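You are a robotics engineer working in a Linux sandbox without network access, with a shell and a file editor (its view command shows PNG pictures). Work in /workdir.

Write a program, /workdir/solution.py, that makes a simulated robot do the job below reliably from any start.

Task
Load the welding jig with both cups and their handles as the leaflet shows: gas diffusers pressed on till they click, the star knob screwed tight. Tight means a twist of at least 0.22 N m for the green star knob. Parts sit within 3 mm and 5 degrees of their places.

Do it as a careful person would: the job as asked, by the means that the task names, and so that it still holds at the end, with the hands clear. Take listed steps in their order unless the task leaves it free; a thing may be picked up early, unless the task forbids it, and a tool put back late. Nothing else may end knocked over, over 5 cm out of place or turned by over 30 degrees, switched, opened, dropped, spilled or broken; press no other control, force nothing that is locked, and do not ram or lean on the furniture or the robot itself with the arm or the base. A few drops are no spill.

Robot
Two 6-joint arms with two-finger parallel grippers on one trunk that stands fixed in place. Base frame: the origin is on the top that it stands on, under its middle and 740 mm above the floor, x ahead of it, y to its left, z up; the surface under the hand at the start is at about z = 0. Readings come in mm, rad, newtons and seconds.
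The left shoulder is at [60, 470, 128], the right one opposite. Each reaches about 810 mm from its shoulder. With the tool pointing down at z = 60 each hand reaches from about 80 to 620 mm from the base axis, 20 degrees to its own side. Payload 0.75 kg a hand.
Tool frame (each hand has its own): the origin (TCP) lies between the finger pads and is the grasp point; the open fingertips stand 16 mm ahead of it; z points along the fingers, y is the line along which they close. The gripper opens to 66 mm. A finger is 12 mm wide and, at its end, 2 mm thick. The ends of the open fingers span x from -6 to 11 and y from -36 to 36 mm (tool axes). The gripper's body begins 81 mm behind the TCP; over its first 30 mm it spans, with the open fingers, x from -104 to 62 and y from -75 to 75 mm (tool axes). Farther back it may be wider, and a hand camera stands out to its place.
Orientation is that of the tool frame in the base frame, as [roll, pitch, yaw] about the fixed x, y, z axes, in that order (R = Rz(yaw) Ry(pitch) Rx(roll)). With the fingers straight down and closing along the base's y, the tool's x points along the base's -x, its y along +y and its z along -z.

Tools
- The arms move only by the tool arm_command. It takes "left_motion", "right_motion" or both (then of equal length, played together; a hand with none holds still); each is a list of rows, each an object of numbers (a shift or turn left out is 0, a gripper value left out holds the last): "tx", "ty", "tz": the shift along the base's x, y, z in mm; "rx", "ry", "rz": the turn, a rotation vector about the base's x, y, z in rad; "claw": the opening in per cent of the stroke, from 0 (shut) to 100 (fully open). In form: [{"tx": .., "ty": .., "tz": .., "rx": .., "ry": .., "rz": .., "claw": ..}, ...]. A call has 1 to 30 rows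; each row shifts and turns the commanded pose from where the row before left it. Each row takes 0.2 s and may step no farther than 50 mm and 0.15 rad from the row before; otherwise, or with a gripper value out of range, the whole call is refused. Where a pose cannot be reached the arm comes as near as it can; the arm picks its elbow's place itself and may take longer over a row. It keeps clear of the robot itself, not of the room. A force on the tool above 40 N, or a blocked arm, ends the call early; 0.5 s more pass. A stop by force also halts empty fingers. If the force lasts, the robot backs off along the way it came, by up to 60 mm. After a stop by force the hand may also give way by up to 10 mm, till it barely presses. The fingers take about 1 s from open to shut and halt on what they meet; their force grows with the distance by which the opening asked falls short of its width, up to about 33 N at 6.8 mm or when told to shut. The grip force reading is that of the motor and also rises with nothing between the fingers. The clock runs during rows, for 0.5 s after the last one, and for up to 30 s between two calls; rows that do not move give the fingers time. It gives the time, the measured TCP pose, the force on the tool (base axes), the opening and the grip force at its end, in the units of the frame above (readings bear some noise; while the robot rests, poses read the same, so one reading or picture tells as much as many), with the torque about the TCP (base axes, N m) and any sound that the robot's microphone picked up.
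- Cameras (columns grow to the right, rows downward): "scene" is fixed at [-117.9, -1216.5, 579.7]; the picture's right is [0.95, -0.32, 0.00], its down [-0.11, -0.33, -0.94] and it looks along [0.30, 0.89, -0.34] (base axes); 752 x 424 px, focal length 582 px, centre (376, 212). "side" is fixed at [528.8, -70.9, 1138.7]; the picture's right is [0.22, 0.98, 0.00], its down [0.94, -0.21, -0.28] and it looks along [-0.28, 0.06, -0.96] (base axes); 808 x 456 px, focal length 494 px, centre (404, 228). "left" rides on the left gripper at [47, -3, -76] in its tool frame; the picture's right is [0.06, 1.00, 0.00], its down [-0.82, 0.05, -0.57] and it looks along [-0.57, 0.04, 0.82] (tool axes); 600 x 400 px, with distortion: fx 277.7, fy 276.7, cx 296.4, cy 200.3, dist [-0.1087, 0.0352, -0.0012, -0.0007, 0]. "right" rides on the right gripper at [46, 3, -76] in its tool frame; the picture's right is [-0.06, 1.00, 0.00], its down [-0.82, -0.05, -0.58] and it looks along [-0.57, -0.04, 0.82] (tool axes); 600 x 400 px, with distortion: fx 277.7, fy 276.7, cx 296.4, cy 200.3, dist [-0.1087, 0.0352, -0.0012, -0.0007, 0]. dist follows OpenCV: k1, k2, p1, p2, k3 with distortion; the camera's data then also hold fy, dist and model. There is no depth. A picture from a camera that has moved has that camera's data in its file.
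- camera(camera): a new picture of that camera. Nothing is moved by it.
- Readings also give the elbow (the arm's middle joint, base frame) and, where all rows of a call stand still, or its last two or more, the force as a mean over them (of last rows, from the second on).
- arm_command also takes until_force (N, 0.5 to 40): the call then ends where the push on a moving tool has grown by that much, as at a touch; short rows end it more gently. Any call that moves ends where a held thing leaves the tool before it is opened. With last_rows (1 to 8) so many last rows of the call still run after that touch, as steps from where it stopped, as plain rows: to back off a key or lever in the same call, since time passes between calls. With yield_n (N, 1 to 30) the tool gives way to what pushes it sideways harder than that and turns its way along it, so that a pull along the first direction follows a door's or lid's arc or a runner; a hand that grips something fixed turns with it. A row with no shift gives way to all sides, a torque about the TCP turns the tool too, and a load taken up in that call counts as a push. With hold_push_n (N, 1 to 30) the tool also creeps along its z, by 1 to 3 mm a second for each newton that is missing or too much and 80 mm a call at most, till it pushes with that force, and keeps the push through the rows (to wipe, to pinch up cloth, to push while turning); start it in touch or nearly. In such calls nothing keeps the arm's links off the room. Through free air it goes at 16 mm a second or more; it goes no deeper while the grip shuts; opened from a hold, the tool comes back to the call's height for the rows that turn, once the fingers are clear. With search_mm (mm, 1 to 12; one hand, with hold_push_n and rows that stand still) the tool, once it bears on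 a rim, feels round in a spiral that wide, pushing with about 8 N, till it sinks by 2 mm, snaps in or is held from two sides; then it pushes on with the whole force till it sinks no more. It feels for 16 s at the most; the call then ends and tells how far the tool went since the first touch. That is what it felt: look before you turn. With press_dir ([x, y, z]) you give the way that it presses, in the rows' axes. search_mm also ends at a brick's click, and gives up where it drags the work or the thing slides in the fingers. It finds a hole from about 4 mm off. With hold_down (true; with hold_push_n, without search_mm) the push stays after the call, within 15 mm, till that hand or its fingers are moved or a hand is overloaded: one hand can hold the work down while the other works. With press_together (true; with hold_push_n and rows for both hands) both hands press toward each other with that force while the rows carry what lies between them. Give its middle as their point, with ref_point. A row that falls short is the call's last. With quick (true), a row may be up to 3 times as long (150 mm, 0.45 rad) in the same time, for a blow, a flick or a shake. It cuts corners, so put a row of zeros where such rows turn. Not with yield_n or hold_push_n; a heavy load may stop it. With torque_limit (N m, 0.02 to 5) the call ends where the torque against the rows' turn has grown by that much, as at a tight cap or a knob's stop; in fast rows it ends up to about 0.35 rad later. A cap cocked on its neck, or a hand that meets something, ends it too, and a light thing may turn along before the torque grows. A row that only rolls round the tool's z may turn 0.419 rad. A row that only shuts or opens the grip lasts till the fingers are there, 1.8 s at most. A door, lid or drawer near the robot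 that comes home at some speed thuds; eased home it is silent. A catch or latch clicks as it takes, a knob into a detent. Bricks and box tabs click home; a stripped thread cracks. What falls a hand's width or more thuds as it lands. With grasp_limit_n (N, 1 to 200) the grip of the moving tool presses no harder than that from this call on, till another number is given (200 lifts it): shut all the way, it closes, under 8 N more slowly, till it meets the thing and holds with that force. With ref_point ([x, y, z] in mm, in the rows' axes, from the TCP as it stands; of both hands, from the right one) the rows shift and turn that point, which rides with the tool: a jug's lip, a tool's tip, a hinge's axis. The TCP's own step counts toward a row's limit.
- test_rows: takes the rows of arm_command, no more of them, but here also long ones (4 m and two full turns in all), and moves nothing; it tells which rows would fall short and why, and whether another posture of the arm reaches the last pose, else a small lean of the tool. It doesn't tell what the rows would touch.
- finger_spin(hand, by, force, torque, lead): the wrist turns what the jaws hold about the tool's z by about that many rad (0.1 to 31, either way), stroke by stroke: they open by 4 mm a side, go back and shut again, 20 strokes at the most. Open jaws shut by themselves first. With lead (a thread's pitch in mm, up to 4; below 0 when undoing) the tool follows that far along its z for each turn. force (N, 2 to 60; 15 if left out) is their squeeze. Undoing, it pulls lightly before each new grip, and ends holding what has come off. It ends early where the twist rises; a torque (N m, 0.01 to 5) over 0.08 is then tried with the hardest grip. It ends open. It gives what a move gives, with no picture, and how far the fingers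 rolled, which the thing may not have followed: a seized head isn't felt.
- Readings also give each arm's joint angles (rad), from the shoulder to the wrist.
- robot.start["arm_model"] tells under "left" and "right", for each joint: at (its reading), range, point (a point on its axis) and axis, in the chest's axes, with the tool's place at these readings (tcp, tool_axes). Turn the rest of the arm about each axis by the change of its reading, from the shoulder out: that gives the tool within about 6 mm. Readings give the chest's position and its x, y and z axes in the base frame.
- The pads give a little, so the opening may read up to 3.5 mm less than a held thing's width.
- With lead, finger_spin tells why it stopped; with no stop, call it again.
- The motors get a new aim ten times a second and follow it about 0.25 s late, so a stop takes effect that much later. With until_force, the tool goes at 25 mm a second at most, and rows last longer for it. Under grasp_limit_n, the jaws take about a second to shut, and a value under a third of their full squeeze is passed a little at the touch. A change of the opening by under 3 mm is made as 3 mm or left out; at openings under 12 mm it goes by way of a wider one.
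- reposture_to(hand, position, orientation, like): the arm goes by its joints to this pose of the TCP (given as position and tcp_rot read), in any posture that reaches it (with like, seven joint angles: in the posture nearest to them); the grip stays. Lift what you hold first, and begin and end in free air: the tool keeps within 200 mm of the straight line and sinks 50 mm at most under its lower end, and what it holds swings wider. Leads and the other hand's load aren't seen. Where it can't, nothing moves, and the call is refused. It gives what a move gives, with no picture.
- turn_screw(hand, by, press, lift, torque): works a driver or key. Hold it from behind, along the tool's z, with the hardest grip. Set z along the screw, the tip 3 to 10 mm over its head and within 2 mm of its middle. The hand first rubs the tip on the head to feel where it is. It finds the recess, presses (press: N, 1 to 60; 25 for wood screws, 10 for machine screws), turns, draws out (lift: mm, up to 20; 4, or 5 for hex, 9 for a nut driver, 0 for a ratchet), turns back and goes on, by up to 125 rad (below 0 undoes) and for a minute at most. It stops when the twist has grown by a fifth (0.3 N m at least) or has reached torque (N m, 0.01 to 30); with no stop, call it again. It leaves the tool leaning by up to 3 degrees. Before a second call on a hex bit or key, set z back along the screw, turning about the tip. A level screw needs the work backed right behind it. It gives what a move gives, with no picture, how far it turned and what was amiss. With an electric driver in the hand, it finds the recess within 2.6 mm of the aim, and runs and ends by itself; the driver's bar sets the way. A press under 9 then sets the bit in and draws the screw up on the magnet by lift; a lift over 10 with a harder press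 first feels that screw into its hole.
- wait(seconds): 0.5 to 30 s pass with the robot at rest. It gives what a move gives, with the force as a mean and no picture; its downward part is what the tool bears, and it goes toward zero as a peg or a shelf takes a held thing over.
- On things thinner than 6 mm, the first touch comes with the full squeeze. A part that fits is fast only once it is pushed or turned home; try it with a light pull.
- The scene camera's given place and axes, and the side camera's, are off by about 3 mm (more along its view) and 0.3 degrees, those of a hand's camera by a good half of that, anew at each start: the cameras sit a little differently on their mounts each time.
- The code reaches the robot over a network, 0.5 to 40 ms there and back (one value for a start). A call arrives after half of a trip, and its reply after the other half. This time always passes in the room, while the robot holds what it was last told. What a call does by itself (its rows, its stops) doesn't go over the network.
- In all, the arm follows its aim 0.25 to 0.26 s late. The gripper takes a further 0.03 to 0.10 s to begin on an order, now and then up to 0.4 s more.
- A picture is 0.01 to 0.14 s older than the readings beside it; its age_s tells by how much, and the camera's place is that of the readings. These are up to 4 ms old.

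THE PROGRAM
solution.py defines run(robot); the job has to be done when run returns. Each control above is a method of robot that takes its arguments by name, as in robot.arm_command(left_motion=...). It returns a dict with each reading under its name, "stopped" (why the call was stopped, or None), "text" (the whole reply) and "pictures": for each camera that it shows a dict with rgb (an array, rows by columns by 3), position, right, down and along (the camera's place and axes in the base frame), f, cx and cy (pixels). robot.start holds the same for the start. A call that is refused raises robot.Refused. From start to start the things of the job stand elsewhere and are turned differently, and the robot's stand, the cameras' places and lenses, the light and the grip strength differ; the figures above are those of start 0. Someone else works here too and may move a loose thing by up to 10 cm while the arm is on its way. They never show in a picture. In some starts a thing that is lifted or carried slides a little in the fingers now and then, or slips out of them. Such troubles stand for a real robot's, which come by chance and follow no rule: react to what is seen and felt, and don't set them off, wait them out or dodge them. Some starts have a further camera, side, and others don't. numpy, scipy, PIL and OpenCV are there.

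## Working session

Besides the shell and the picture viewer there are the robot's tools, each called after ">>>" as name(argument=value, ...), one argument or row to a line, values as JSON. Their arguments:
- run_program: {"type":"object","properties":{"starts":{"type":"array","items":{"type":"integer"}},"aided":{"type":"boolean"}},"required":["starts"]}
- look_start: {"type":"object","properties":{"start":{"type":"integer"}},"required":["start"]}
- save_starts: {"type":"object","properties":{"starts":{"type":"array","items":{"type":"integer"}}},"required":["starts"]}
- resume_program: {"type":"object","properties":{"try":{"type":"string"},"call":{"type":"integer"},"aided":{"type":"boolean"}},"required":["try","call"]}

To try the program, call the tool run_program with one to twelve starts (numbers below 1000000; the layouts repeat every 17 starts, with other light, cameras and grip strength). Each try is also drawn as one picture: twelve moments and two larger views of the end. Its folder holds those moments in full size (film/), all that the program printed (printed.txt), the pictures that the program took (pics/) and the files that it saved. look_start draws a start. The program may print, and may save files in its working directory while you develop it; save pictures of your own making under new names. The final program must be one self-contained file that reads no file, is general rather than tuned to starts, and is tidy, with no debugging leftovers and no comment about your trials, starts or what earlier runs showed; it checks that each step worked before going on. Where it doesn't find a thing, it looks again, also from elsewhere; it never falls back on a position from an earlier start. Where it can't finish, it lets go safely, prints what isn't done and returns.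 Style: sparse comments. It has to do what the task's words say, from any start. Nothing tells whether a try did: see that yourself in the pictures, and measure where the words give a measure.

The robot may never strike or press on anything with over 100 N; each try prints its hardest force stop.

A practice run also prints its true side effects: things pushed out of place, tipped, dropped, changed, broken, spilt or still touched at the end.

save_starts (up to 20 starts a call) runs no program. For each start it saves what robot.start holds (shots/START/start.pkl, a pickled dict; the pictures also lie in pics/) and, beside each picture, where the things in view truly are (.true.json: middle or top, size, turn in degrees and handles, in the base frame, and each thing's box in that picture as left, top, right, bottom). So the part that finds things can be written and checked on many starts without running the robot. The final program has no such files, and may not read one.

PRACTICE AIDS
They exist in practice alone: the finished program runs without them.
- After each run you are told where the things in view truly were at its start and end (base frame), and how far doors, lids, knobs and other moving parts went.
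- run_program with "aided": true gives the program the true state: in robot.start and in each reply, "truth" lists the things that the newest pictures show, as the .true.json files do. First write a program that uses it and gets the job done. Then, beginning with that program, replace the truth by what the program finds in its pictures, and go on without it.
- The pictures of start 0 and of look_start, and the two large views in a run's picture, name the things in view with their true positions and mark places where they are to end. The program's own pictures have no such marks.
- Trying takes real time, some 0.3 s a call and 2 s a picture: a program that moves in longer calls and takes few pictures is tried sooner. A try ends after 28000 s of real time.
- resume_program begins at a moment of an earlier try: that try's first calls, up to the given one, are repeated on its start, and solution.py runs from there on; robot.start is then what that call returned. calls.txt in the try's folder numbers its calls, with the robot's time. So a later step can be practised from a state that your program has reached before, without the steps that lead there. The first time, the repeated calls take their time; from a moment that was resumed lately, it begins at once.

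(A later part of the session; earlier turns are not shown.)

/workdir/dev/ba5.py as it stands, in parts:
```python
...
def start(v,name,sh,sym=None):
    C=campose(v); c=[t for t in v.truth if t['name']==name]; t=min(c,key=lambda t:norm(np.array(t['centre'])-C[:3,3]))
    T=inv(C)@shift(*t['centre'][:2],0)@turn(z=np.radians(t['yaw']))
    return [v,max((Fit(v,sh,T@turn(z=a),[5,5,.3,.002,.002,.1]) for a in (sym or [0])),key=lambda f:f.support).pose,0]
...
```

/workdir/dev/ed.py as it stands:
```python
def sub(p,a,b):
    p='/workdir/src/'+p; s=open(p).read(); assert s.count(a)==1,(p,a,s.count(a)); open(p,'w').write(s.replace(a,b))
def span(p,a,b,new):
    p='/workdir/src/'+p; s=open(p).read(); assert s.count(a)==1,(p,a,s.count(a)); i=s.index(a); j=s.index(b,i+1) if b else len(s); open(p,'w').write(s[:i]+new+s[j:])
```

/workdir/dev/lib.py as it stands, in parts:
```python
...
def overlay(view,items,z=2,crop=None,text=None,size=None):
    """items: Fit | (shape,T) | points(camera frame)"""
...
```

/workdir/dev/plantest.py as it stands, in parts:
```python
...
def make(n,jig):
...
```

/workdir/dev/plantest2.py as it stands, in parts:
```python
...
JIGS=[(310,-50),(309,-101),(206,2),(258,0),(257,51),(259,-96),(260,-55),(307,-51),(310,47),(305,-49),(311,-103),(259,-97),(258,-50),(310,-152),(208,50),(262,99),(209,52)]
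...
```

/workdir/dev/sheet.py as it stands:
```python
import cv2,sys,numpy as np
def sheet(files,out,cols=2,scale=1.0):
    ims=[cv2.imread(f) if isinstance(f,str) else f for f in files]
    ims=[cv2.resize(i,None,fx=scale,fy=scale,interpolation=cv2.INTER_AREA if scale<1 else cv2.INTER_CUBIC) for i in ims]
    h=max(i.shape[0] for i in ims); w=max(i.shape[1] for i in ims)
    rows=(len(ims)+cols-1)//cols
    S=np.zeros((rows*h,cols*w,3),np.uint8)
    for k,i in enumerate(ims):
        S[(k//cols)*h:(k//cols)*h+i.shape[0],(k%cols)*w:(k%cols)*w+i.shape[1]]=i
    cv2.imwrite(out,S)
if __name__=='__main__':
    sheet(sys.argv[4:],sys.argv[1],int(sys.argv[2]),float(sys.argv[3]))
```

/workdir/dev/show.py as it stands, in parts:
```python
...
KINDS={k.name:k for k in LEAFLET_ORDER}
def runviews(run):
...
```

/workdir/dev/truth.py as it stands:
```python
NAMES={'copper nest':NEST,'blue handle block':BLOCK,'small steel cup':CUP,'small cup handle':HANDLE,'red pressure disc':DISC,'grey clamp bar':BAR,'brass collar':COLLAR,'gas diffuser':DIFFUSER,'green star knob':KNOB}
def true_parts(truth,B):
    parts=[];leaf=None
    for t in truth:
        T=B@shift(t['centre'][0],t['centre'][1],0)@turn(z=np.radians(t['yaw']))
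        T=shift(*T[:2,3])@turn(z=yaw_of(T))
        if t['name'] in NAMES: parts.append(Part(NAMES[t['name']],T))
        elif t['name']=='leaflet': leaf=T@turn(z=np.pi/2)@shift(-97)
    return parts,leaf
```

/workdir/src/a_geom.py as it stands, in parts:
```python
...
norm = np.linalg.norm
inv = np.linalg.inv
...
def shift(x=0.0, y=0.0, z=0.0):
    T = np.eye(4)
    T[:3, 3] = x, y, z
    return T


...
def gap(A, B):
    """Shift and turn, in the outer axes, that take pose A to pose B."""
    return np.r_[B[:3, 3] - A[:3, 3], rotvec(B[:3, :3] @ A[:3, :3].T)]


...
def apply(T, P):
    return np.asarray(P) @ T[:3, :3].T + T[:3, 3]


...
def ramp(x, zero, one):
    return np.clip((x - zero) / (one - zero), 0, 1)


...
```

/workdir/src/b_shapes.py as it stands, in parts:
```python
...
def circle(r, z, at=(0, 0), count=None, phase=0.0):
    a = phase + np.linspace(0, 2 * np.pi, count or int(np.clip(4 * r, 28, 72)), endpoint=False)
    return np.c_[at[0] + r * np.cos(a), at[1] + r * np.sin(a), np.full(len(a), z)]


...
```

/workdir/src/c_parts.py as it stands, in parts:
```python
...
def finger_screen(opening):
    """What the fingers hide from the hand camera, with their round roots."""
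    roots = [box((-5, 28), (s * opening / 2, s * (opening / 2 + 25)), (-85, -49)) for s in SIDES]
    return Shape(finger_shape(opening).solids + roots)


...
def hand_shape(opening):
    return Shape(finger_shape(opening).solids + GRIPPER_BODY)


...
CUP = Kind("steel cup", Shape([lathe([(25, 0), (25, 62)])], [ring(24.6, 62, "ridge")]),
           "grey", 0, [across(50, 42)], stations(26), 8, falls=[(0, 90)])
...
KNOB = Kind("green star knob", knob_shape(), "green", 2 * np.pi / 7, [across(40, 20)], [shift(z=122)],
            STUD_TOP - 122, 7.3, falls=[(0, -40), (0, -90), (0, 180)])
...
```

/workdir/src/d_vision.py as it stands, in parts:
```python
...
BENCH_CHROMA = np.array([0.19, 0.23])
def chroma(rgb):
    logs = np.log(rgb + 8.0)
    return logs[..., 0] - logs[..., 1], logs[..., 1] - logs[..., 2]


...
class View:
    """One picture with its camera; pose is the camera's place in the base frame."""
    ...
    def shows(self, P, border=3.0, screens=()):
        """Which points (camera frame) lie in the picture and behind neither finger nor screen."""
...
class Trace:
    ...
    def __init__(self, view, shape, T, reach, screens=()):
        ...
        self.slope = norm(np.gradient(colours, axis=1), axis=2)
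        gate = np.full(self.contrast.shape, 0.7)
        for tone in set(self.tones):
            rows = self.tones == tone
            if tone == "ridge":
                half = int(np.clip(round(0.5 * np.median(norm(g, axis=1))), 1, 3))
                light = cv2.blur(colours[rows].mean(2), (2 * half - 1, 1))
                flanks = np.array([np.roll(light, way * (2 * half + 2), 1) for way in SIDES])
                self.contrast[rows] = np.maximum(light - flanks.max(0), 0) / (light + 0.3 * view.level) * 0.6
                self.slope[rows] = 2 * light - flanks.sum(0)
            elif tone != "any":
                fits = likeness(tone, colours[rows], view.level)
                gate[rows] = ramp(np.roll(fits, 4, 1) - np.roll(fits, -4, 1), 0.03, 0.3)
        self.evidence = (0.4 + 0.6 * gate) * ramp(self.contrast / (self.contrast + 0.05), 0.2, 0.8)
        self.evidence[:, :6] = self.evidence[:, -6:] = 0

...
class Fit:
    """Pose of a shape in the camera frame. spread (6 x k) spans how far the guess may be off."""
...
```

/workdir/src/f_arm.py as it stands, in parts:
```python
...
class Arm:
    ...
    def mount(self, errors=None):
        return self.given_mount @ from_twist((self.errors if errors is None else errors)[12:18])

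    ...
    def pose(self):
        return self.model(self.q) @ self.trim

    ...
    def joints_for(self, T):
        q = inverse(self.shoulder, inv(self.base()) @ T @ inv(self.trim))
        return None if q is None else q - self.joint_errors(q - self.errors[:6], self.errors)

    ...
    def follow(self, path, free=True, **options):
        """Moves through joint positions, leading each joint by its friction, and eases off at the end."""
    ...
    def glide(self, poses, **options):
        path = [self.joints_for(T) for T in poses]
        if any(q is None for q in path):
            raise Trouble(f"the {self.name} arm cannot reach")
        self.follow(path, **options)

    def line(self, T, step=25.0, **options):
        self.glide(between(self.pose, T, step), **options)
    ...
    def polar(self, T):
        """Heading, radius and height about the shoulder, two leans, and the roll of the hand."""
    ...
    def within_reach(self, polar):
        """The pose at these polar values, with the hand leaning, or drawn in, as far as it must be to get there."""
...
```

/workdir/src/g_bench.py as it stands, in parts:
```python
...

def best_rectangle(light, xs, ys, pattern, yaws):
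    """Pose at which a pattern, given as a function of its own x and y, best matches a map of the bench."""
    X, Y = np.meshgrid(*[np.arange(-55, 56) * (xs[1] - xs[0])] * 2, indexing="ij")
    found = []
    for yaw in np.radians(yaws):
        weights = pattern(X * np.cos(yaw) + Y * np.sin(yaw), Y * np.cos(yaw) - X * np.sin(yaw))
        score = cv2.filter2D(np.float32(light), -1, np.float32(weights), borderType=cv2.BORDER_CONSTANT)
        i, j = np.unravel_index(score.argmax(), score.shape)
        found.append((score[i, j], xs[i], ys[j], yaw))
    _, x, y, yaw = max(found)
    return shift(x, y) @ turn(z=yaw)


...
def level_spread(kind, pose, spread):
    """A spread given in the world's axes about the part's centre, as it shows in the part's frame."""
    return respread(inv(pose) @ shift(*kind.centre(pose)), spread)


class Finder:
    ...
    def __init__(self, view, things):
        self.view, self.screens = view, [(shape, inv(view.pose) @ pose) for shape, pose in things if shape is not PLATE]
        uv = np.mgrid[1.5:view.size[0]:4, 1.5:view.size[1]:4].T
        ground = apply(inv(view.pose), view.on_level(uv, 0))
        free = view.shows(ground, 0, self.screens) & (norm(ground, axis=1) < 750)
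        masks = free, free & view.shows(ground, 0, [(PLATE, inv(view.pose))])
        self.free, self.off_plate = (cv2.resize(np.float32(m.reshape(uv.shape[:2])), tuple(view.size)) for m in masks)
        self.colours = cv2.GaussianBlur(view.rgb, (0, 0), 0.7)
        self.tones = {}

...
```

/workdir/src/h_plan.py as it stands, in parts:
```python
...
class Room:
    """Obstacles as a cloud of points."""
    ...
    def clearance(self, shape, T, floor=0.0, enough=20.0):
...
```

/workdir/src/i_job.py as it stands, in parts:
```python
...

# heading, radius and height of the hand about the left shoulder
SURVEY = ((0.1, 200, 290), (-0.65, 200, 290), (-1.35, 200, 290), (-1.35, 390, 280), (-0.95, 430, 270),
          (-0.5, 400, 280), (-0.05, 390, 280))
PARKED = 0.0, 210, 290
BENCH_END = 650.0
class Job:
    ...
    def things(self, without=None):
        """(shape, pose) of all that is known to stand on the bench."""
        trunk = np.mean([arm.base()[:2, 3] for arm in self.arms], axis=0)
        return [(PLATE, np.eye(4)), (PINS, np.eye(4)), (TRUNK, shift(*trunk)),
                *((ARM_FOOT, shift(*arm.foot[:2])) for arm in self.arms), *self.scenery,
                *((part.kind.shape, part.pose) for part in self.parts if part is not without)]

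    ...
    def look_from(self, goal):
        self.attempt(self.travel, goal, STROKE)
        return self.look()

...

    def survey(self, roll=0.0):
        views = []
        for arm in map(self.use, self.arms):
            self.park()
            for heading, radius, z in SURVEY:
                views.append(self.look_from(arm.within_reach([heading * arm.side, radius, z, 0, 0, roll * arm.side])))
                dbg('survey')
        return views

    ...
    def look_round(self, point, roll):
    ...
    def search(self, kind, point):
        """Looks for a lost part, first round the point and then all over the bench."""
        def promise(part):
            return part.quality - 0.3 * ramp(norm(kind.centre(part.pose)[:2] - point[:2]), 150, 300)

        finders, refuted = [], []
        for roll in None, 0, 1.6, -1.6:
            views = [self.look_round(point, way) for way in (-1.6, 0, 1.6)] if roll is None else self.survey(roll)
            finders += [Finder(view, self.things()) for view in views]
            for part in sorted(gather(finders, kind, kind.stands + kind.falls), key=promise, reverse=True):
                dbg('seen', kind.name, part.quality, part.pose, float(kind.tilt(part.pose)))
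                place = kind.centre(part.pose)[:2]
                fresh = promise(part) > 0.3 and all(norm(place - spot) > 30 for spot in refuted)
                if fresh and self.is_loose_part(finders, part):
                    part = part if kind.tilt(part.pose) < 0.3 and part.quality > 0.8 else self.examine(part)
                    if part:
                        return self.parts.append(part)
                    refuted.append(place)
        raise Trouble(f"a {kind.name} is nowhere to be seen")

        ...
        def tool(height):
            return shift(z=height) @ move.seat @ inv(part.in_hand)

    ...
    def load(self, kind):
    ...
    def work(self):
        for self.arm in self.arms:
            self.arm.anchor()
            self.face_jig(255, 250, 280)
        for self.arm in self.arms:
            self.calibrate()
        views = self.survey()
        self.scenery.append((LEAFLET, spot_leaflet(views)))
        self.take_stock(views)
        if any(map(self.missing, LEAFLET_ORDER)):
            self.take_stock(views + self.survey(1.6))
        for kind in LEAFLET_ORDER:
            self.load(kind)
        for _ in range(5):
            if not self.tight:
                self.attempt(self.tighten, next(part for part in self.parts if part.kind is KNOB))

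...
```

View /workdir/pics/s.png

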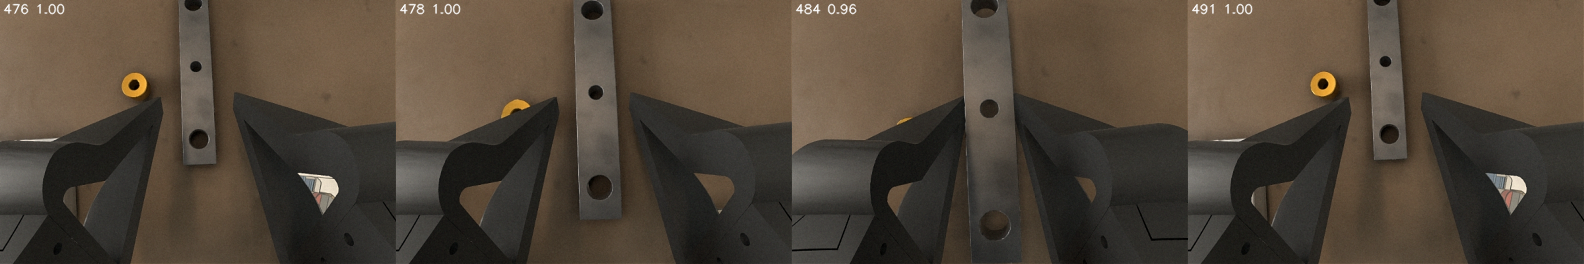

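```bash
cd /workdir/dev; export OMP_NUM_THREADS=1; cat > chro.py <<'E'
from show import *
ims=[]
for run in sys.argv[1:]:
    idx,get,L,N=runviews(run)
    for i in [i for i,t,a,_ in N if t=='survey'][:14][::2]:
        v=get(i); c=cv2.GaussianBlur(v.rgb,(0,0),2); a,b=chroma(c)
        ims.append((overlay(v,[],z=.37,text='%d L%d'%(i,v.level)),cv2.resize(cv2.applyColorMap(np.uint8(ramp(a+b,0.1,0.7)*255),cv2.COLORMAP_TURBO),None,fx=.37,fy=.37,interpolation=cv2.INTER_AREA)))
out=[]
for k in range(0,len(ims),7): out+=[p[0] for p in ims[k:k+7]]+[p[1] for p in ims[k:k+7]]
sheet(out,'/workdir/pics/s.png',7)
E
python3 chro.py 026_start45 026_start49 026_start47
```

```text
(no output)
```

View /workdir/pics/s.png

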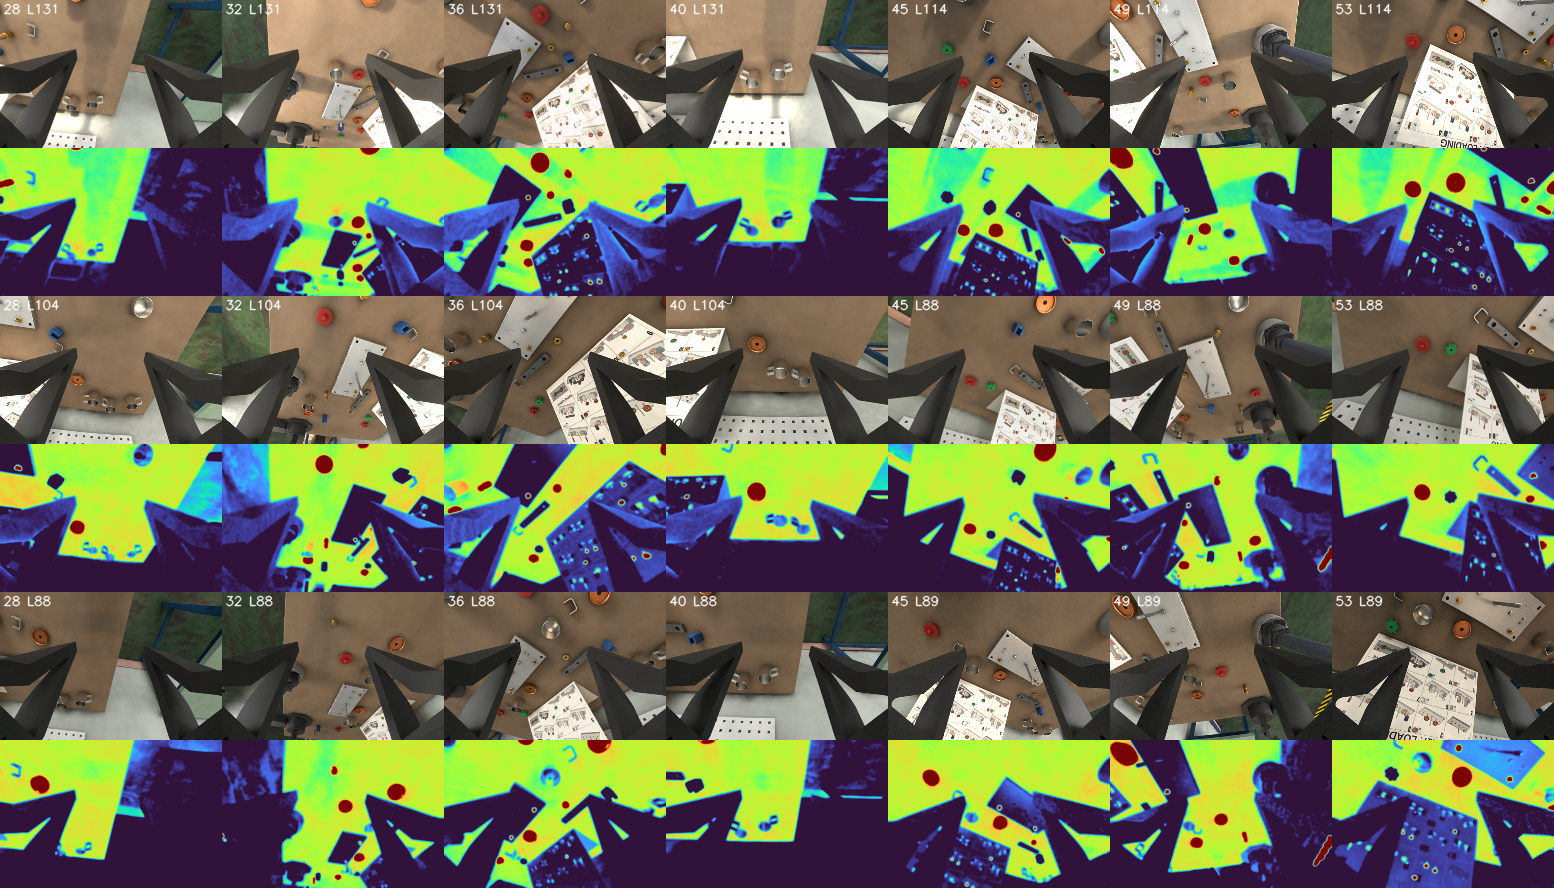

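```bash
cd /workdir/dev; export OMP_NUM_THREADS=1; cat plantest.py | head -30; cat > cover.py <<'E'
from plantest import *
from plantest2 import JIGS
job=make(0,(0,0)); 
xs,ys=np.arange(0,700,8.),np.arange(-720,720,8.)
X,Y=np.meshgrid(xs,ys,indexing='ij'); G=np.stack([X,Y,0*X],-1).reshape(-1,3)
st=pickle.load(open('/workdir/shots/0/start.pkl','rb'))
def cover(SV):
    D=[]
    for arm in job.arms:
        for s in SV:
            h,r,z=s[:3]; lean,roll=(s[3:]+(0,0))[:2]
            T=arm.within_reach([h*arm.side,r,z,0,lean,roll*arm.side])
            if arm.side>0: print(s,arm.polar(T),arm.joints_for(T),Room(job.things()[2:5]).clearance(hand_shape(66),T,enough=200))
            v=View(st['pictures'][arm.name]); v.pose=T@arm.mount(); v.screens=[(finger_screen(66),inv(arm.mount()))]
            sc=[(s,inv(v.pose)@P) for s,P in job.things()[2:5]]
            ok=np.ones(len(G),bool)
            for p in np.vstack([circle(25,62,count=6),circle(25,0,count=4)]): ok[ok]=v.shows(apply(inv(v.pose),G[ok]+p),screens=sc)
            D.append(np.where(ok,norm(G-v.pose[:3,3],axis=1),999))
    D=np.sort(D,0); ims=[]
    for d in D[:2]:
        im=cv2.applyColorMap(np.uint8(ramp(d.reshape(X.shape),330,700)*255),cv2.COLORMAP_TURBO); im=cv2.resize(im,None,fx=4,fy=4,interpolation=0)
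        for n in range(17):
            for p in make(n,(0,0)).parts: cv2.circle(im,(int((p.pose[1,3]+720)/2),int(p.pose[0,3]/2)),2,(255,255,255),-1)
        ims.append(im)
    return ims
ims=[]
for a in sys.argv[1:]: ims+=cover(eval(a))
sheet(ims,'/workdir/pics/s.png',2)
E
python3 cover.py SURVEY "((0.5,200,290,0.35),(-0.1,200,290),(-0.7,200,290,0.35),(-1.35,200,290),(-1.35,390,280),(-0.95,430,270),(-0.5,400,280),(-0.05,390,280))"
```

```text
from lib import *
exec(open('/workdir/dev/truth.py').read())
def dbg(*a,**k): pass
class R: pass
def make(n,jig):
    r=R(); r.start=pickle.load(open(f'/workdir/shots/{n}/start.pkl','rb'))
    job=Job(r); B=inv(shift(*jig))
    for a in job.arms: a.rough_base=B
    T={}
    for f in glob.glob(f'/workdir/shots/{n}/pics/*.true.json'):
        for t in json.load(open(f))['things']: T[(t['name'],tuple(t['centre']))]=t
    job.parts,job.leaflet=true_parts(T.values(),B)
    return job
def jigpos(n):
    s=pickle.load(open(f'/workdir/shots/{n}/start.pkl','rb')); out=[]
    for c in s['pictures']:
        if c in('scene','side'):
            v=View(s['pictures'][c]); a=R(); a.gain=1; balance(a,v); T=spot_plate(v)
            f=Fit(v,JIG,inv(v.pose)@T,[15,15,3,.01,.01,.05]); out.append((round(f.support,2),c,(v.pose@f.pose)[:2,3].round()))
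    return out
if __name__=='__main__':
    for n in range(17): print(n,jigpos(n))
(0.1, 200, 290) [  0.1 200.  290.   -0.   -0.    0. ] [ 0.1  -0.5   1.84 -0.    1.81  0.  ] 163.01017105822365
(-0.65, 200, 290) [ -0.65 200.   290.    -0.    -0.    -0.  ] [-0.65 -0.5   1.84  0.    1.81 -0.  ] 163.0421000992856
(-1.35, 200, 290) [ -1.35 200.   290.    -0.    -0.    -0.  ] [-1.35 -0.5   1.84 -0.    1.81 -0.  ] 163.0455906084593
(-1.35, 390, 280) [ -1.35 390.   280.    -0.    -0.    -0.  ] [-1.35  0.12  1.24 -0.    1.78 -0.  ] 106.07560974647936
(-0.95, 430, 270) [ -0.95 430.   270.    -0.    -0.     0.  ] [-0.95  0.27  1.07 -0.    1.8   0.  ] 200
(-0.5, 400, 280) [ -0.5 400.  280.   -0.   -0.    0. ] [-0.5   0.16  1.19 -0.    1.79  0.  ] 200
(-0.05, 390, 280) [ -0.05 390.   280.     0.    -0.    -0.  ] [-0.05  0.12  1.24  0.    1.78 -0.  ] 200
(0.5, 200, 290, 0.35) [  0.5  200.   290.    -0.     0.35  -0.  ] [ 0.5  -0.29  1.71  0.    2.07 -0.  ] 144.45291155110885
(-0.1, 200, 290) [ -0.1 200.  290.    0.   -0.   -0. ] [-0.1  -0.5   1.84  0.    1.81 -0.  ] 163.0101710582237
(-0.7, 200, 290, 0.35) [ -0.7  200.   290.    -0.     0.35   0.  ] [-0.7  -0.29  1.71 -0.    2.07  0.  ] 144.44835743624887
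(-1.35, 200, 290) [ -1.35 200.   290.    -0.    -0.    -0.  ] [-1.35 -0.5   1.84 -0.    1.81 -0.  ] 163.0455906084593
(-1.35, 390, 280) [ -1.35 390.   280.    -0.    -0.    -0.  ] [-1.35  0.12  1.24 -0.    1.78 -0.  ] 106.07560974647936
(-0.95, 430, 270) [ -0.95 430.   270.    -0.    -0.     0.  ] [-0.95  0.27  1.07 -0.    1.8   0.  ] 200
(-0.5, 400, 280) [ -0.5 400.  280.   -0.   -0.    0. ] [-0.5   0.16  1.19 -0.    1.79  0.  ] 200
(-0.05, 390, 280) [ -0.05 390.   280.     0.    -0.    -0.  ] [-0.05  0.12  1.24  0.    1.78 -0.  ] 200
```

View /workdir/pics/s.png

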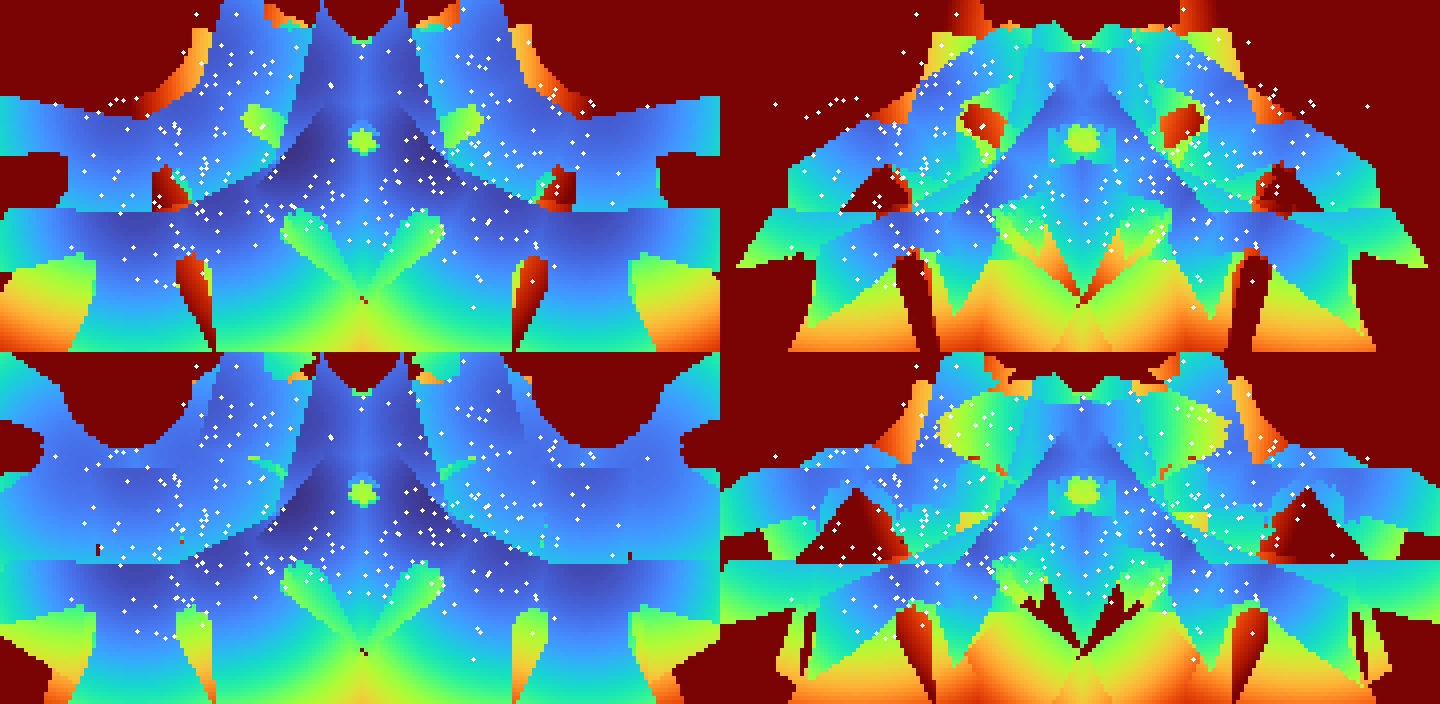

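```bash
cd /workdir/dev; export OMP_NUM_THREADS=1; cat > cover2.py <<'E'
import sys; sys.argv=sys.argv[:1]+['SURVEY']
exec(open('cover.py').read().split('ims=[]\nfor a')[0])
arm=job.arms[0]
C=[(h,r,z,0,roll) for r,z in((170,290),(200,290),(300,290),(400,280)) for h in (0.6,0.3,0,-0.3,-0.6,-0.9,-1.2,-1.4) for roll in (0,-0.8,0.8,-1.6,1.6)]
D=[]
for h,r,z,lean,roll in C:
    T=arm.within_reach([h,r,z,0,lean,roll])
    v=View(st['pictures'][arm.name]); v.pose=T@arm.mount(); v.screens=[(finger_screen(66),inv(arm.mount()))]
    sc=[(s,inv(v.pose)@P) for s,P in job.things()[2:5]]
    ok=np.ones(len(G),bool)
    for p in np.vstack([circle(25,62,count=6),circle(25,0,count=4)]): ok[ok]=v.shows(apply(inv(v.pose),G[ok]+p),20,screens=sc)
    D.append(np.where(ok,norm(G-v.pose[:3,3],axis=1),999).reshape(X.shape))
D=np.array(D); D=np.stack([D,np.roll(D[:,:,::-1],1,2)],1)
reg=(X>50)&(X<630)&(abs(Y)<650)&(np.hypot(X-60,abs(Y)-470)>125)&(np.hypot(X,Y)>85)&~((X<150)&(abs(Y)>470))&~((X>540)&(abs(Y)<150))
D=np.clip(D[:,:,reg],330,750)
def cost(S):
    d=np.partition(D[S].reshape(-1,D.shape[2]),1,axis=0); return (((d[0]-330)/100)**3).mean()+0.25*(((d[1]-330)/100)**2).mean()
rng=np.random.default_rng(0)
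for n in (8,9):
  R=[]
  for t in range(4):
    S=list(rng.integers(len(C),size=n))
    for it in range(3):
        for k in range(n): S[k]=min(range(len(C)),key=lambda c:cost(S[:k]+[c]+S[k+1:]))
    R.append((cost(S),sorted([C[s] for s in S],key=lambda c:(c[1],c[0]))))
  for r in sorted(R)[:3]: print(n,r)
E
python3 cover2.py
```

```text
8 (np.float64(1.6356496450061089), [(-0.9, 170, 290, 0, 0.8), (0, 170, 290, 0, 0.8), (-0.6, 200, 290, 0, -0.8), (0, 300, 290, 0, -0.8), (-1.2, 400, 280, 0, 0.8), (-0.6, 400, 280, 0, 0), (-0.6, 400, 280, 0, 0.8), (0, 400, 280, 0, -0.8)])
8 (np.float64(1.699594106788063), [(-0.9, 170, 290, 0, 0.8), (0, 170, 290, 0, 0.8), (-0.6, 200, 290, 0, -0.8), (0.3, 200, 290, 0, -1.6), (-1.2, 400, 280, 0, 0.8), (-0.6, 400, 280, 0, 0.8), (-0.3, 400, 280, 0, -0.8), (0, 400, 280, 0, -0.8)])
8 (np.float64(1.8101765498413487), [(-0.6, 170, 290, 0, -0.8), (0, 170, 290, 0, 0.8), (0.6, 170, 290, 0, 0.8), (-0.3, 300, 290, 0, 0.8), (-1.2, 400, 280, 0, 0.8), (-0.9, 400, 280, 0, 0.8), (-0.6, 400, 280, 0, -0.8), (0, 400, 280, 0, -0.8)])
9 (np.float64(1.296786302304325), [(-0.9, 170, 290, 0, 0.8), (0, 170, 290, 0, 0.8), (-0.6, 200, 290, 0, -0.8), (0.3, 200, 290, 0, -1.6), (-1.2, 400, 280, 0, 0.8), (-0.6, 400, 280, 0, 0), (-0.6, 400, 280, 0, 0.8), (-0.3, 400, 280, 0, -0.8), (0, 400, 280, 0, -0.8)])
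9 (np.float64(1.3350202771996216), [(-0.9, 170, 290, 0, 0.8), (0, 170, 290, 0, 0.8), (-0.6, 200, 290, 0, -0.8), (0, 300, 290, 0, -0.8), (-1.2, 400, 280, 0, 0.8), (-0.6, 400, 280, 0, 0), (-0.6, 400, 280, 0, 0.8), (-0.3, 400, 280, 0, -0.8), (0, 400, 280, 0, -0.8)])
9 (np.float64(1.4792523591060656), [(-0.6, 170, 290, 0, 1.6), (0.6, 170, 290, 0, 1.6), (0.3, 200, 290, 0, -1.6), (-0.6, 300, 290, 0, -1.6), (-1.4, 400, 280, 0, 0), (-0.9, 400, 280, 0, 0.8), (-0.6, 400, 280, 0, 0.8), (-0.3, 400, 280, 0, -0.8), (0.3, 400, 280, 0, 1.6)])
```

```bash
cd /workdir/dev; export OMP_NUM_THREADS=1; python3 cover.py "[(*p,0,r) for p in ((0.1,175,290),(-0.8,175,290),(-1.2,400,280),(-0.6,400,280),(0,380,280)) for r in (-.8,.8)]" "[(*p,0,r) for p in ((0.1,175,290),(-0.8,175,290),(-1.2,400,280),(-0.6,400,280),(0,380,280)) for r in (-1.6,1.6)]" | head -10
```

```text
(0.1, 175, 290, 0, -0.8) [  0.1 175.  290.    0.   -0.   -0.8] [ 0.1  -0.58  1.89  0.    1.83 -0.8 ] 99.3
(0.1, 175, 290, 0, 0.8) [  0.1 175.  290.   -0.   -0.    0.8] [ 0.1  -0.58  1.89 -0.    1.83  0.8 ] 112.72725570257435
(-0.8, 175, 290, 0, -0.8) [ -0.8 175.  290.    0.   -0.   -0.8] [-0.8  -0.58  1.89  0.    1.83 -0.8 ] 99.3
(-0.8, 175, 290, 0, 0.8) [ -0.8 175.  290.   -0.   -0.    0.8] [-0.8  -0.58  1.89 -0.    1.83  0.8 ] 112.22298495286046
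(-1.2, 400, 280, 0, -0.8) [ -1.2 400.  280.    0.   -0.   -0.8] [-1.2   0.16  1.19  0.    1.79 -0.8 ] 147.88543564062326
(-1.2, 400, 280, 0, 0.8) [ -1.2 400.  280.   -0.   -0.    0.8] [-1.2   0.16  1.19 -0.    1.79  0.8 ] 158.62596213293875
(-0.6, 400, 280, 0, -0.8) [ -0.6 400.  280.    0.   -0.   -0.8] [-0.6   0.16  1.19  0.    1.79 -0.8 ] 200
(-0.6, 400, 280, 0, 0.8) [ -0.6 400.  280.   -0.   -0.    0.8] [-0.6   0.16  1.19 -0.    1.79  0.8 ] 200
(0, 380, 280, 0, -0.8) [  0.  380.  280.    0.   -0.   -0.8] [ 0.    0.09  1.29  0.    1.77 -0.8 ] 200
(0, 380, 280, 0, 0.8) [  0.  380.  280.   -0.   -0.    0.8] [ 0.    0.09  1.29 -0.    1.77  0.8 ] 200
```

View /workdir/pics/s.png

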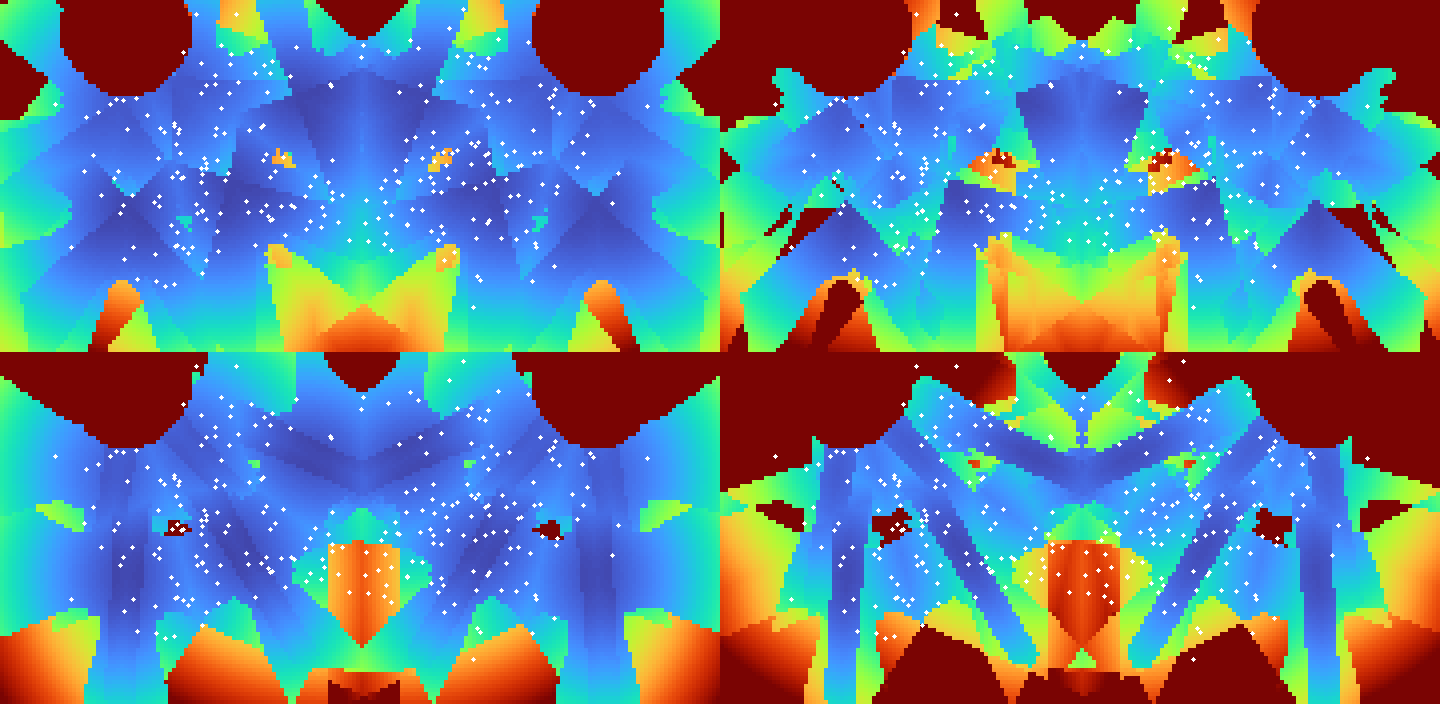

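```bash
cd /workdir/dev; export OMP_NUM_THREADS=1; cp -r ../src /tmp/src_026; python3 - <<'E'
from ed import *
span('i_job.py','# heading, radius and height of the hand','PARKED =','''# heading, radius and roll of the hand about the left shoulder
SURVEY = ((0.1, 175, 0.8), (0.1, 175, -0.8), (-0.8, 175, -0.8), (-0.8, 175, 0.8), (-0.7, 290, 0), (-1.2, 400, -0.8),
          (-1.2, 400, 0.8), (-0.6, 400, 0.8), (-0.6, 400, 0), (-0.6, 400, -0.8), (0, 380, -0.8), (0, 380, 0.8))
''')
sub('i_job.py','''    def survey(self, roll=0.0):''','''    def survey(self, askew=0.0):''')
sub('i_job.py','''            for heading, radius, z in SURVEY:
                views.append(self.look_from(arm.within_reach([heading * arm.side, radius, z, 0, 0, roll * arm.side])))
''','''            for heading, radius, roll in SURVEY:
                goal = arm.within_reach([heading * arm.side, radius, 285, 0, 0, (roll + askew) * arm.side])
                views.append(self.look_from(goal))
''')
sub('i_job.py','''        for roll in None, 0, 1.6, -1.6:
            views = [self.look_round(point, way) for way in (-1.6, 0, 1.6)] if roll is None else self.survey(roll)
''','''        for askew in None, 0, 0.8, -1.2:
            views = [self.look_round(point, roll) for roll in (-1.6, 0, 1.6)] if askew is None else self.survey(askew)
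''')
sub('i_job.py','self.survey(1.6)','self.survey(0.8)')
sub('d_vision.py','''                self.contrast[rows] = np.maximum(light - flanks.max(0), 0) / (light + 0.3 * view.level) * 0.6
                self.slope[rows] = 2 * light - flanks.sum(0)
''','''                ridge = np.maximum(light - flanks.max(0), 0) / (light + 0.3 * view.level) * 0.6
                gleams = cv2.dilate(ridge, np.ones((1, 4 * half + 9))) > GLEAM
                self.contrast[rows] = np.where(gleams, ridge, STEPW * self.contrast[rows])
                self.slope[rows] = np.where(gleams, 2 * light - flanks.sum(0), self.slope[rows])
''')
sub('g_bench.py','''def best_rectangle(''','''def even_out(colours):
    """Takes the cooler tint out of shadows, as judged by the bench top."""
    warmth = sum(chroma(cv2.GaussianBlur(colours, (0, 0), 1.5))) - BENCH_CHROMA.sum()
    bench = cv2.erode(np.float32(abs(warmth) < 0.14), np.ones((7, 7)))
    tint = cv2.GaussianBlur(warmth * bench, (0, 0), 10) / (cv2.GaussianBlur(bench, (0, 0), 10) + 0.02)
    return np.float32(colours * np.exp(tint[..., None] * [-0.55, 0, 0.55]))


def best_rectangle(''')
sub('g_bench.py','self.colours = cv2.GaussianBlur(view.rgb, (0, 0), 0.7)','self.colours = even_out(cv2.GaussianBlur(view.rgb, (0, 0), 0.7))')
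sub('f_arm.py','''        self.follow(path, **options)

    def line(''','''        # A nearly straight elbow has to move slowly, or its motor's torque reads as a force on the tool.
        steps = [np.linspace(a, b, int(abs(b[2] - a[2]) / (0.25 * min(a[2], b[2]) - 0.04)) + 2)[1:]
                 for a, b in zip([self.q, *path], path)]
        self.follow(np.vstack(steps), **options)

    def line(''')
E
cat > rimtest.py <<'E'
from show import *
import lib
lib.dbg=lambda *a,**k:None
cases=[]
for run in sorted(os.path.basename(r) for a in sys.argv[1:] for r in glob.glob('/workdir/runs/'+a+'*')):
    idx,get,L,N=runviews(run)
    for i,t,a,_ in N:
        if t in('hover','inhand','check','trouble') and 'steel cup' in str(a[0]) and i in idx:
            fits=[x[2] for x in N if x[0]==i and x[1]=='fit']
            if fits: cases.append((run[-2:],i,t,get(i),fits[0][3]))
for G,W in ((-1,0),(0.015,0.5),(0.025,0.5),(0.025,0.3),(0.04,0.5)):
    lib.GLEAM,lib.STEPW=G,W; S=collections.defaultdict(list); rng=np.random.default_rng(0)
    for run,i,t,v,T in cases:
        sp=level_spread(CUP,v.pose@T,[1.5,1.5,2,.02,.02,1e-4])
        f=Fit(v,CUP.shape,T@shift(*rng.normal(size=3)*1.2),sp)
        g=Fit(v,CUP.shape,T@shift(*rng.choice([-9,9],2),0),sp)
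        d=gap(v.pose@T@shift(z=62),v.pose@f.pose@shift(z=62))[:3]
        S[t].append((f.support,g.support,norm(d[:2]),abs(d[2])))
    print(G,W)
    for t,s in S.items(): s=np.array(s); print('  ',t,len(s),'support',np.percentile(s[:,0],[0,10,50]),'false',np.percentile(s[:,1],[50,90,100]),'xy',np.percentile(s[:,2],[50,90,100]),'z',np.percentile(s[:,3],[50,90,100]))
E
python3 rimtest.py 026 021
```

```text
-1 0
   hover 34 support [0.69 0.75 0.86] false [0.03 0.05 0.07] xy [0.03 0.07 0.15] z [0.11 0.26 0.35]
   inhand 66 support [0.4  0.51 0.57] false [0.04 0.06 0.08] xy [0.03 0.09 0.59] z [0.04 0.12 3.23]
   check 15 support [0.45 0.55 0.67] false [0.03 0.04 0.04] xy [0.04 0.1  0.2 ] z [0.28 0.44 0.48]
   trouble 1 support [0.27 0.27 0.27] false [0.02 0.02 0.02] xy [0.24 0.24 0.24] z [0.48 0.48 0.48]
0.015 0.5
   hover 34 support [0.88 0.89 0.96] false [0.08 0.14 0.2 ] xy [0.04 0.07 0.17] z [0.12 0.28 0.35]
   inhand 66 support [0.68 0.75 0.85] false [0.09 0.15 0.2 ] xy [0.03 0.11 1.19] z [0.19 0.36 7.38]
   check 15 support [0.73 0.83 0.85] false [0.1  0.19 0.23] xy [0.04 0.16 0.31] z [0.25 0.91 1.05]
   trouble 1 support [0.77 0.77 0.77] false [0.13 0.13 0.13] xy [0.6 0.6 0.6] z [0.82 0.82 0.82]
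0.025 0.5
   hover 34 support [0.87 0.92 0.96] false [0.08 0.14 0.18] xy [0.04 0.07 0.17] z [0.13 0.26 0.35]
   inhand 66 support [0.73 0.78 0.87] false [0.1  0.15 0.2 ] xy [0.03 0.11 1.19] z [0.2  0.38 7.32]
   check 15 support [0.78 0.8  0.87] false [0.12 0.19 0.23] xy [0.05 0.16 0.38] z [0.27 0.95 1.07]
   trouble 1 support [0.8 0.8 0.8] false [0.11 0.11 0.11] xy [0.6 0.6 0.6] z [0.87 0.87 0.87]
0.025 0.3
   hover 34 support [0.84 0.87 0.95] false [0.04 0.09 0.13] xy [0.04 0.07 0.16] z [0.12 0.26 0.35]
   inhand 66 support [0.68 0.74 0.82] false [0.06 0.1  0.18] xy [0.03 0.09 1.17] z [0.18 0.34 7.18]
   check 15 support [0.71 0.75 0.82] false [0.07 0.15 0.17] xy [0.04 0.15 0.33] z [0.18 0.94 1.08]
   trouble 1 support [0.78 0.78 0.78] false [0.09 0.09 0.09] xy [0.57 0.57 0.57] z [0.81 0.81 0.81]
0.04 0.5
   hover 34 support [0.83 0.91 0.95] false [0.08 0.13 0.17] xy [0.04 0.08 0.19] z [0.14 0.29 0.36]
   inhand 66 support [0.7  0.79 0.87] false [0.1  0.16 0.23] xy [0.03 0.11 1.2 ] z [0.21 0.37 7.37]
   check 15 support [0.71 0.78 0.88] false [0.1  0.22 0.24] xy [0.08 0.2  0.4 ] z [0.32 1.04 1.2 ]
   trouble 1 support [0.79 0.79 0.79] false [0.12 0.12 0.12] xy [0.68 0.68 0.68] z [0.89 0.89 0.89]
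```

```bash
cd /workdir/dev; export OMP_NUM_THREADS=1; python3 - <<'E'
from ed import *
sub('d_vision.py','> GLEAM','> 0.025'); sub('d_vision.py','STEPW','0.4')
E
cat > falsecheck.py <<'E'
from show import *
import lib
lib.dbg=lambda *a,**k:None
S=collections.defaultdict(list)
for run in sorted(os.path.basename(r) for a in sys.argv[1:] for r in glob.glob('/workdir/runs/'+a+'*')):
    idx,get,L,N=runviews(run)
    seated=[]
    for i,t,a,_ in N:
        if t=='move': mv=(i,a)
        if t=='check' and not any(s[0]==mv[0] for s in seated): seated.append((mv[0],i,KINDS[a[0]],shift(z=-KINDS[a[0]].rest)@mv[1][6]))
    good=[i for i,t,a,_ in N if t=='jig' and a[1]>0.75 and a[2]>150]
    chk=[i for i,t,a,_ in N if t in('check','survey','hover') and i in good]
    for a,b,kind,seat in seated:
        for truth,I in ((False,[i for i in chk if i<=a][-5:]),(True,[i for i in chk if i>b][:4])):
            for i in I:
                v=get(i); sc=[(k.shape,inv(v.pose)@s) for _,bb,k,s in seated if bb<=i and bb!=b]
                proud=KNOB.rest if kind is KNOB else 0; guess=shift(z=proud/2)@seat
                f=Fit(v,kind.shape,inv(v.pose)@guess,level_spread(kind,guess,[1.5,1.5,3,.04,.04,.04+proud/30]),sc)
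                if f.support<.7:
                    g=Fit(v,kind.shape,inv(v.pose)@shift(z=4)@guess,level_spread(kind,guess,[3,3,5,.15,.15,.1]),sc)
                    if g.support>f.support+.15: f=g
                if f.length>0: S[kind.name,truth].append((round(f.support,2),int(f.length),int(norm(gap(v.pose,seat)[:3]))))
for k in sorted(S):
    v=sorted(S[k],reverse=not k[1]); print(k,len(v),'med',v[len(v)//2][0],' '.join('%.2f/%d/%d'%x for x in v[:8]))
E
python3 falsecheck.py 026_start44 026_start46 026_start47 026_start48
```

```text
('blue handle block', False) 21 med 0.11 0.79/19/550 0.55/72/565 0.31/164/366 0.17/281/181 0.17/138/350 0.16/284/179 0.16/270/179 0.15/276/182
('blue handle block', True) 18 med 0.97 0.78/245/196 0.85/249/201 0.85/299/198 0.91/146/292 0.93/252/199 0.93/371/205 0.95/201/299 0.96/131/205
('brass collar', False) 15 med 0.27 0.91/23/179 0.70/38/195 0.52/28/179 0.49/164/171 0.43/158/179 0.32/311/176 0.32/186/161 0.27/307/178
('copper nest', False) 31 med 0.01 0.27/85/639 0.25/75/740 0.17/103/503 0.13/105/448 0.13/81/648 0.09/187/402 0.08/87/623 0.06/87/596
('copper nest', True) 18 med 0.92 0.51/89/234 0.78/97/525 0.83/174/286 0.85/44/350 0.86/84/275 0.87/101/508 0.88/94/267 0.90/188/282
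('cup handle', False) 23 med 0.62 0.95/249/155 0.94/183/173 0.91/15/477 0.84/224/159 0.83/243/154 0.82/223/162 0.81/117/162 0.80/156/146
('cup handle', True) 10 med 0.94 0.76/150/192 0.86/133/202 0.88/121/191 0.89/136/204 0.93/103/200 0.94/180/204 1.00/26/281 1.00/45/219
('gas diffuser', False) 21 med 0.21 0.35/139/189 0.31/268/183 0.29/166/177 0.28/211/201 0.28/99/220 0.27/310/171 0.27/270/180 0.24/299/177
('gas diffuser', True) 21 med 0.9 0.70/292/201 0.71/65/223 0.80/259/202 0.83/151/235 0.83/282/206 0.84/217/214 0.88/57/282 0.88/137/284
('green star knob', False) 16 med 0.15 0.47/65/169 0.31/313/169 0.25/156/187 0.22/536/154 0.20/555/156 0.17/503/158 0.16/478/155 0.16/145/169
('green star knob', True) 4 med 0.96 0.94/549/150 0.95/540/152 0.96/521/154 0.99/526/153
('grey clamp bar', False) 20 med 0.22 0.34/487/203 0.28/661/180 0.28/406/192 0.27/500/131 0.27/375/187 0.26/419/197 0.25/957/186 0.25/754/178
('grey clamp bar', True) 10 med 0.9 0.71/808/178 0.73/317/177 0.79/654/175 0.84/505/181 0.85/465/173 0.90/256/208 0.93/479/177 0.93/498/173
('red pressure disc', False) 28 med 0.34 0.95/339/142 0.79/285/166 0.69/379/168 0.68/330/166 0.64/49/234 0.60/128/169 0.56/428/146 0.55/445/143
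('red pressure disc', True) 20 med 1.0 0.78/54/212 0.78/110/208 0.86/133/215 0.94/58/208 0.94/128/202 0.95/54/236 0.96/61/217 0.97/55/220
('steel cup', False) 16 med 0.21 0.48/102/276 0.35/156/156 0.34/164/192 0.32/176/191 0.32/108/193 0.24/198/157 0.22/192/157 0.21/177/254
('steel cup', True) 20 med 0.9 0.66/132/249 0.68/178/250 0.74/267/210 0.78/178/189 0.84/271/212 0.86/83/282 0.86/183/188 0.87/277/211
```

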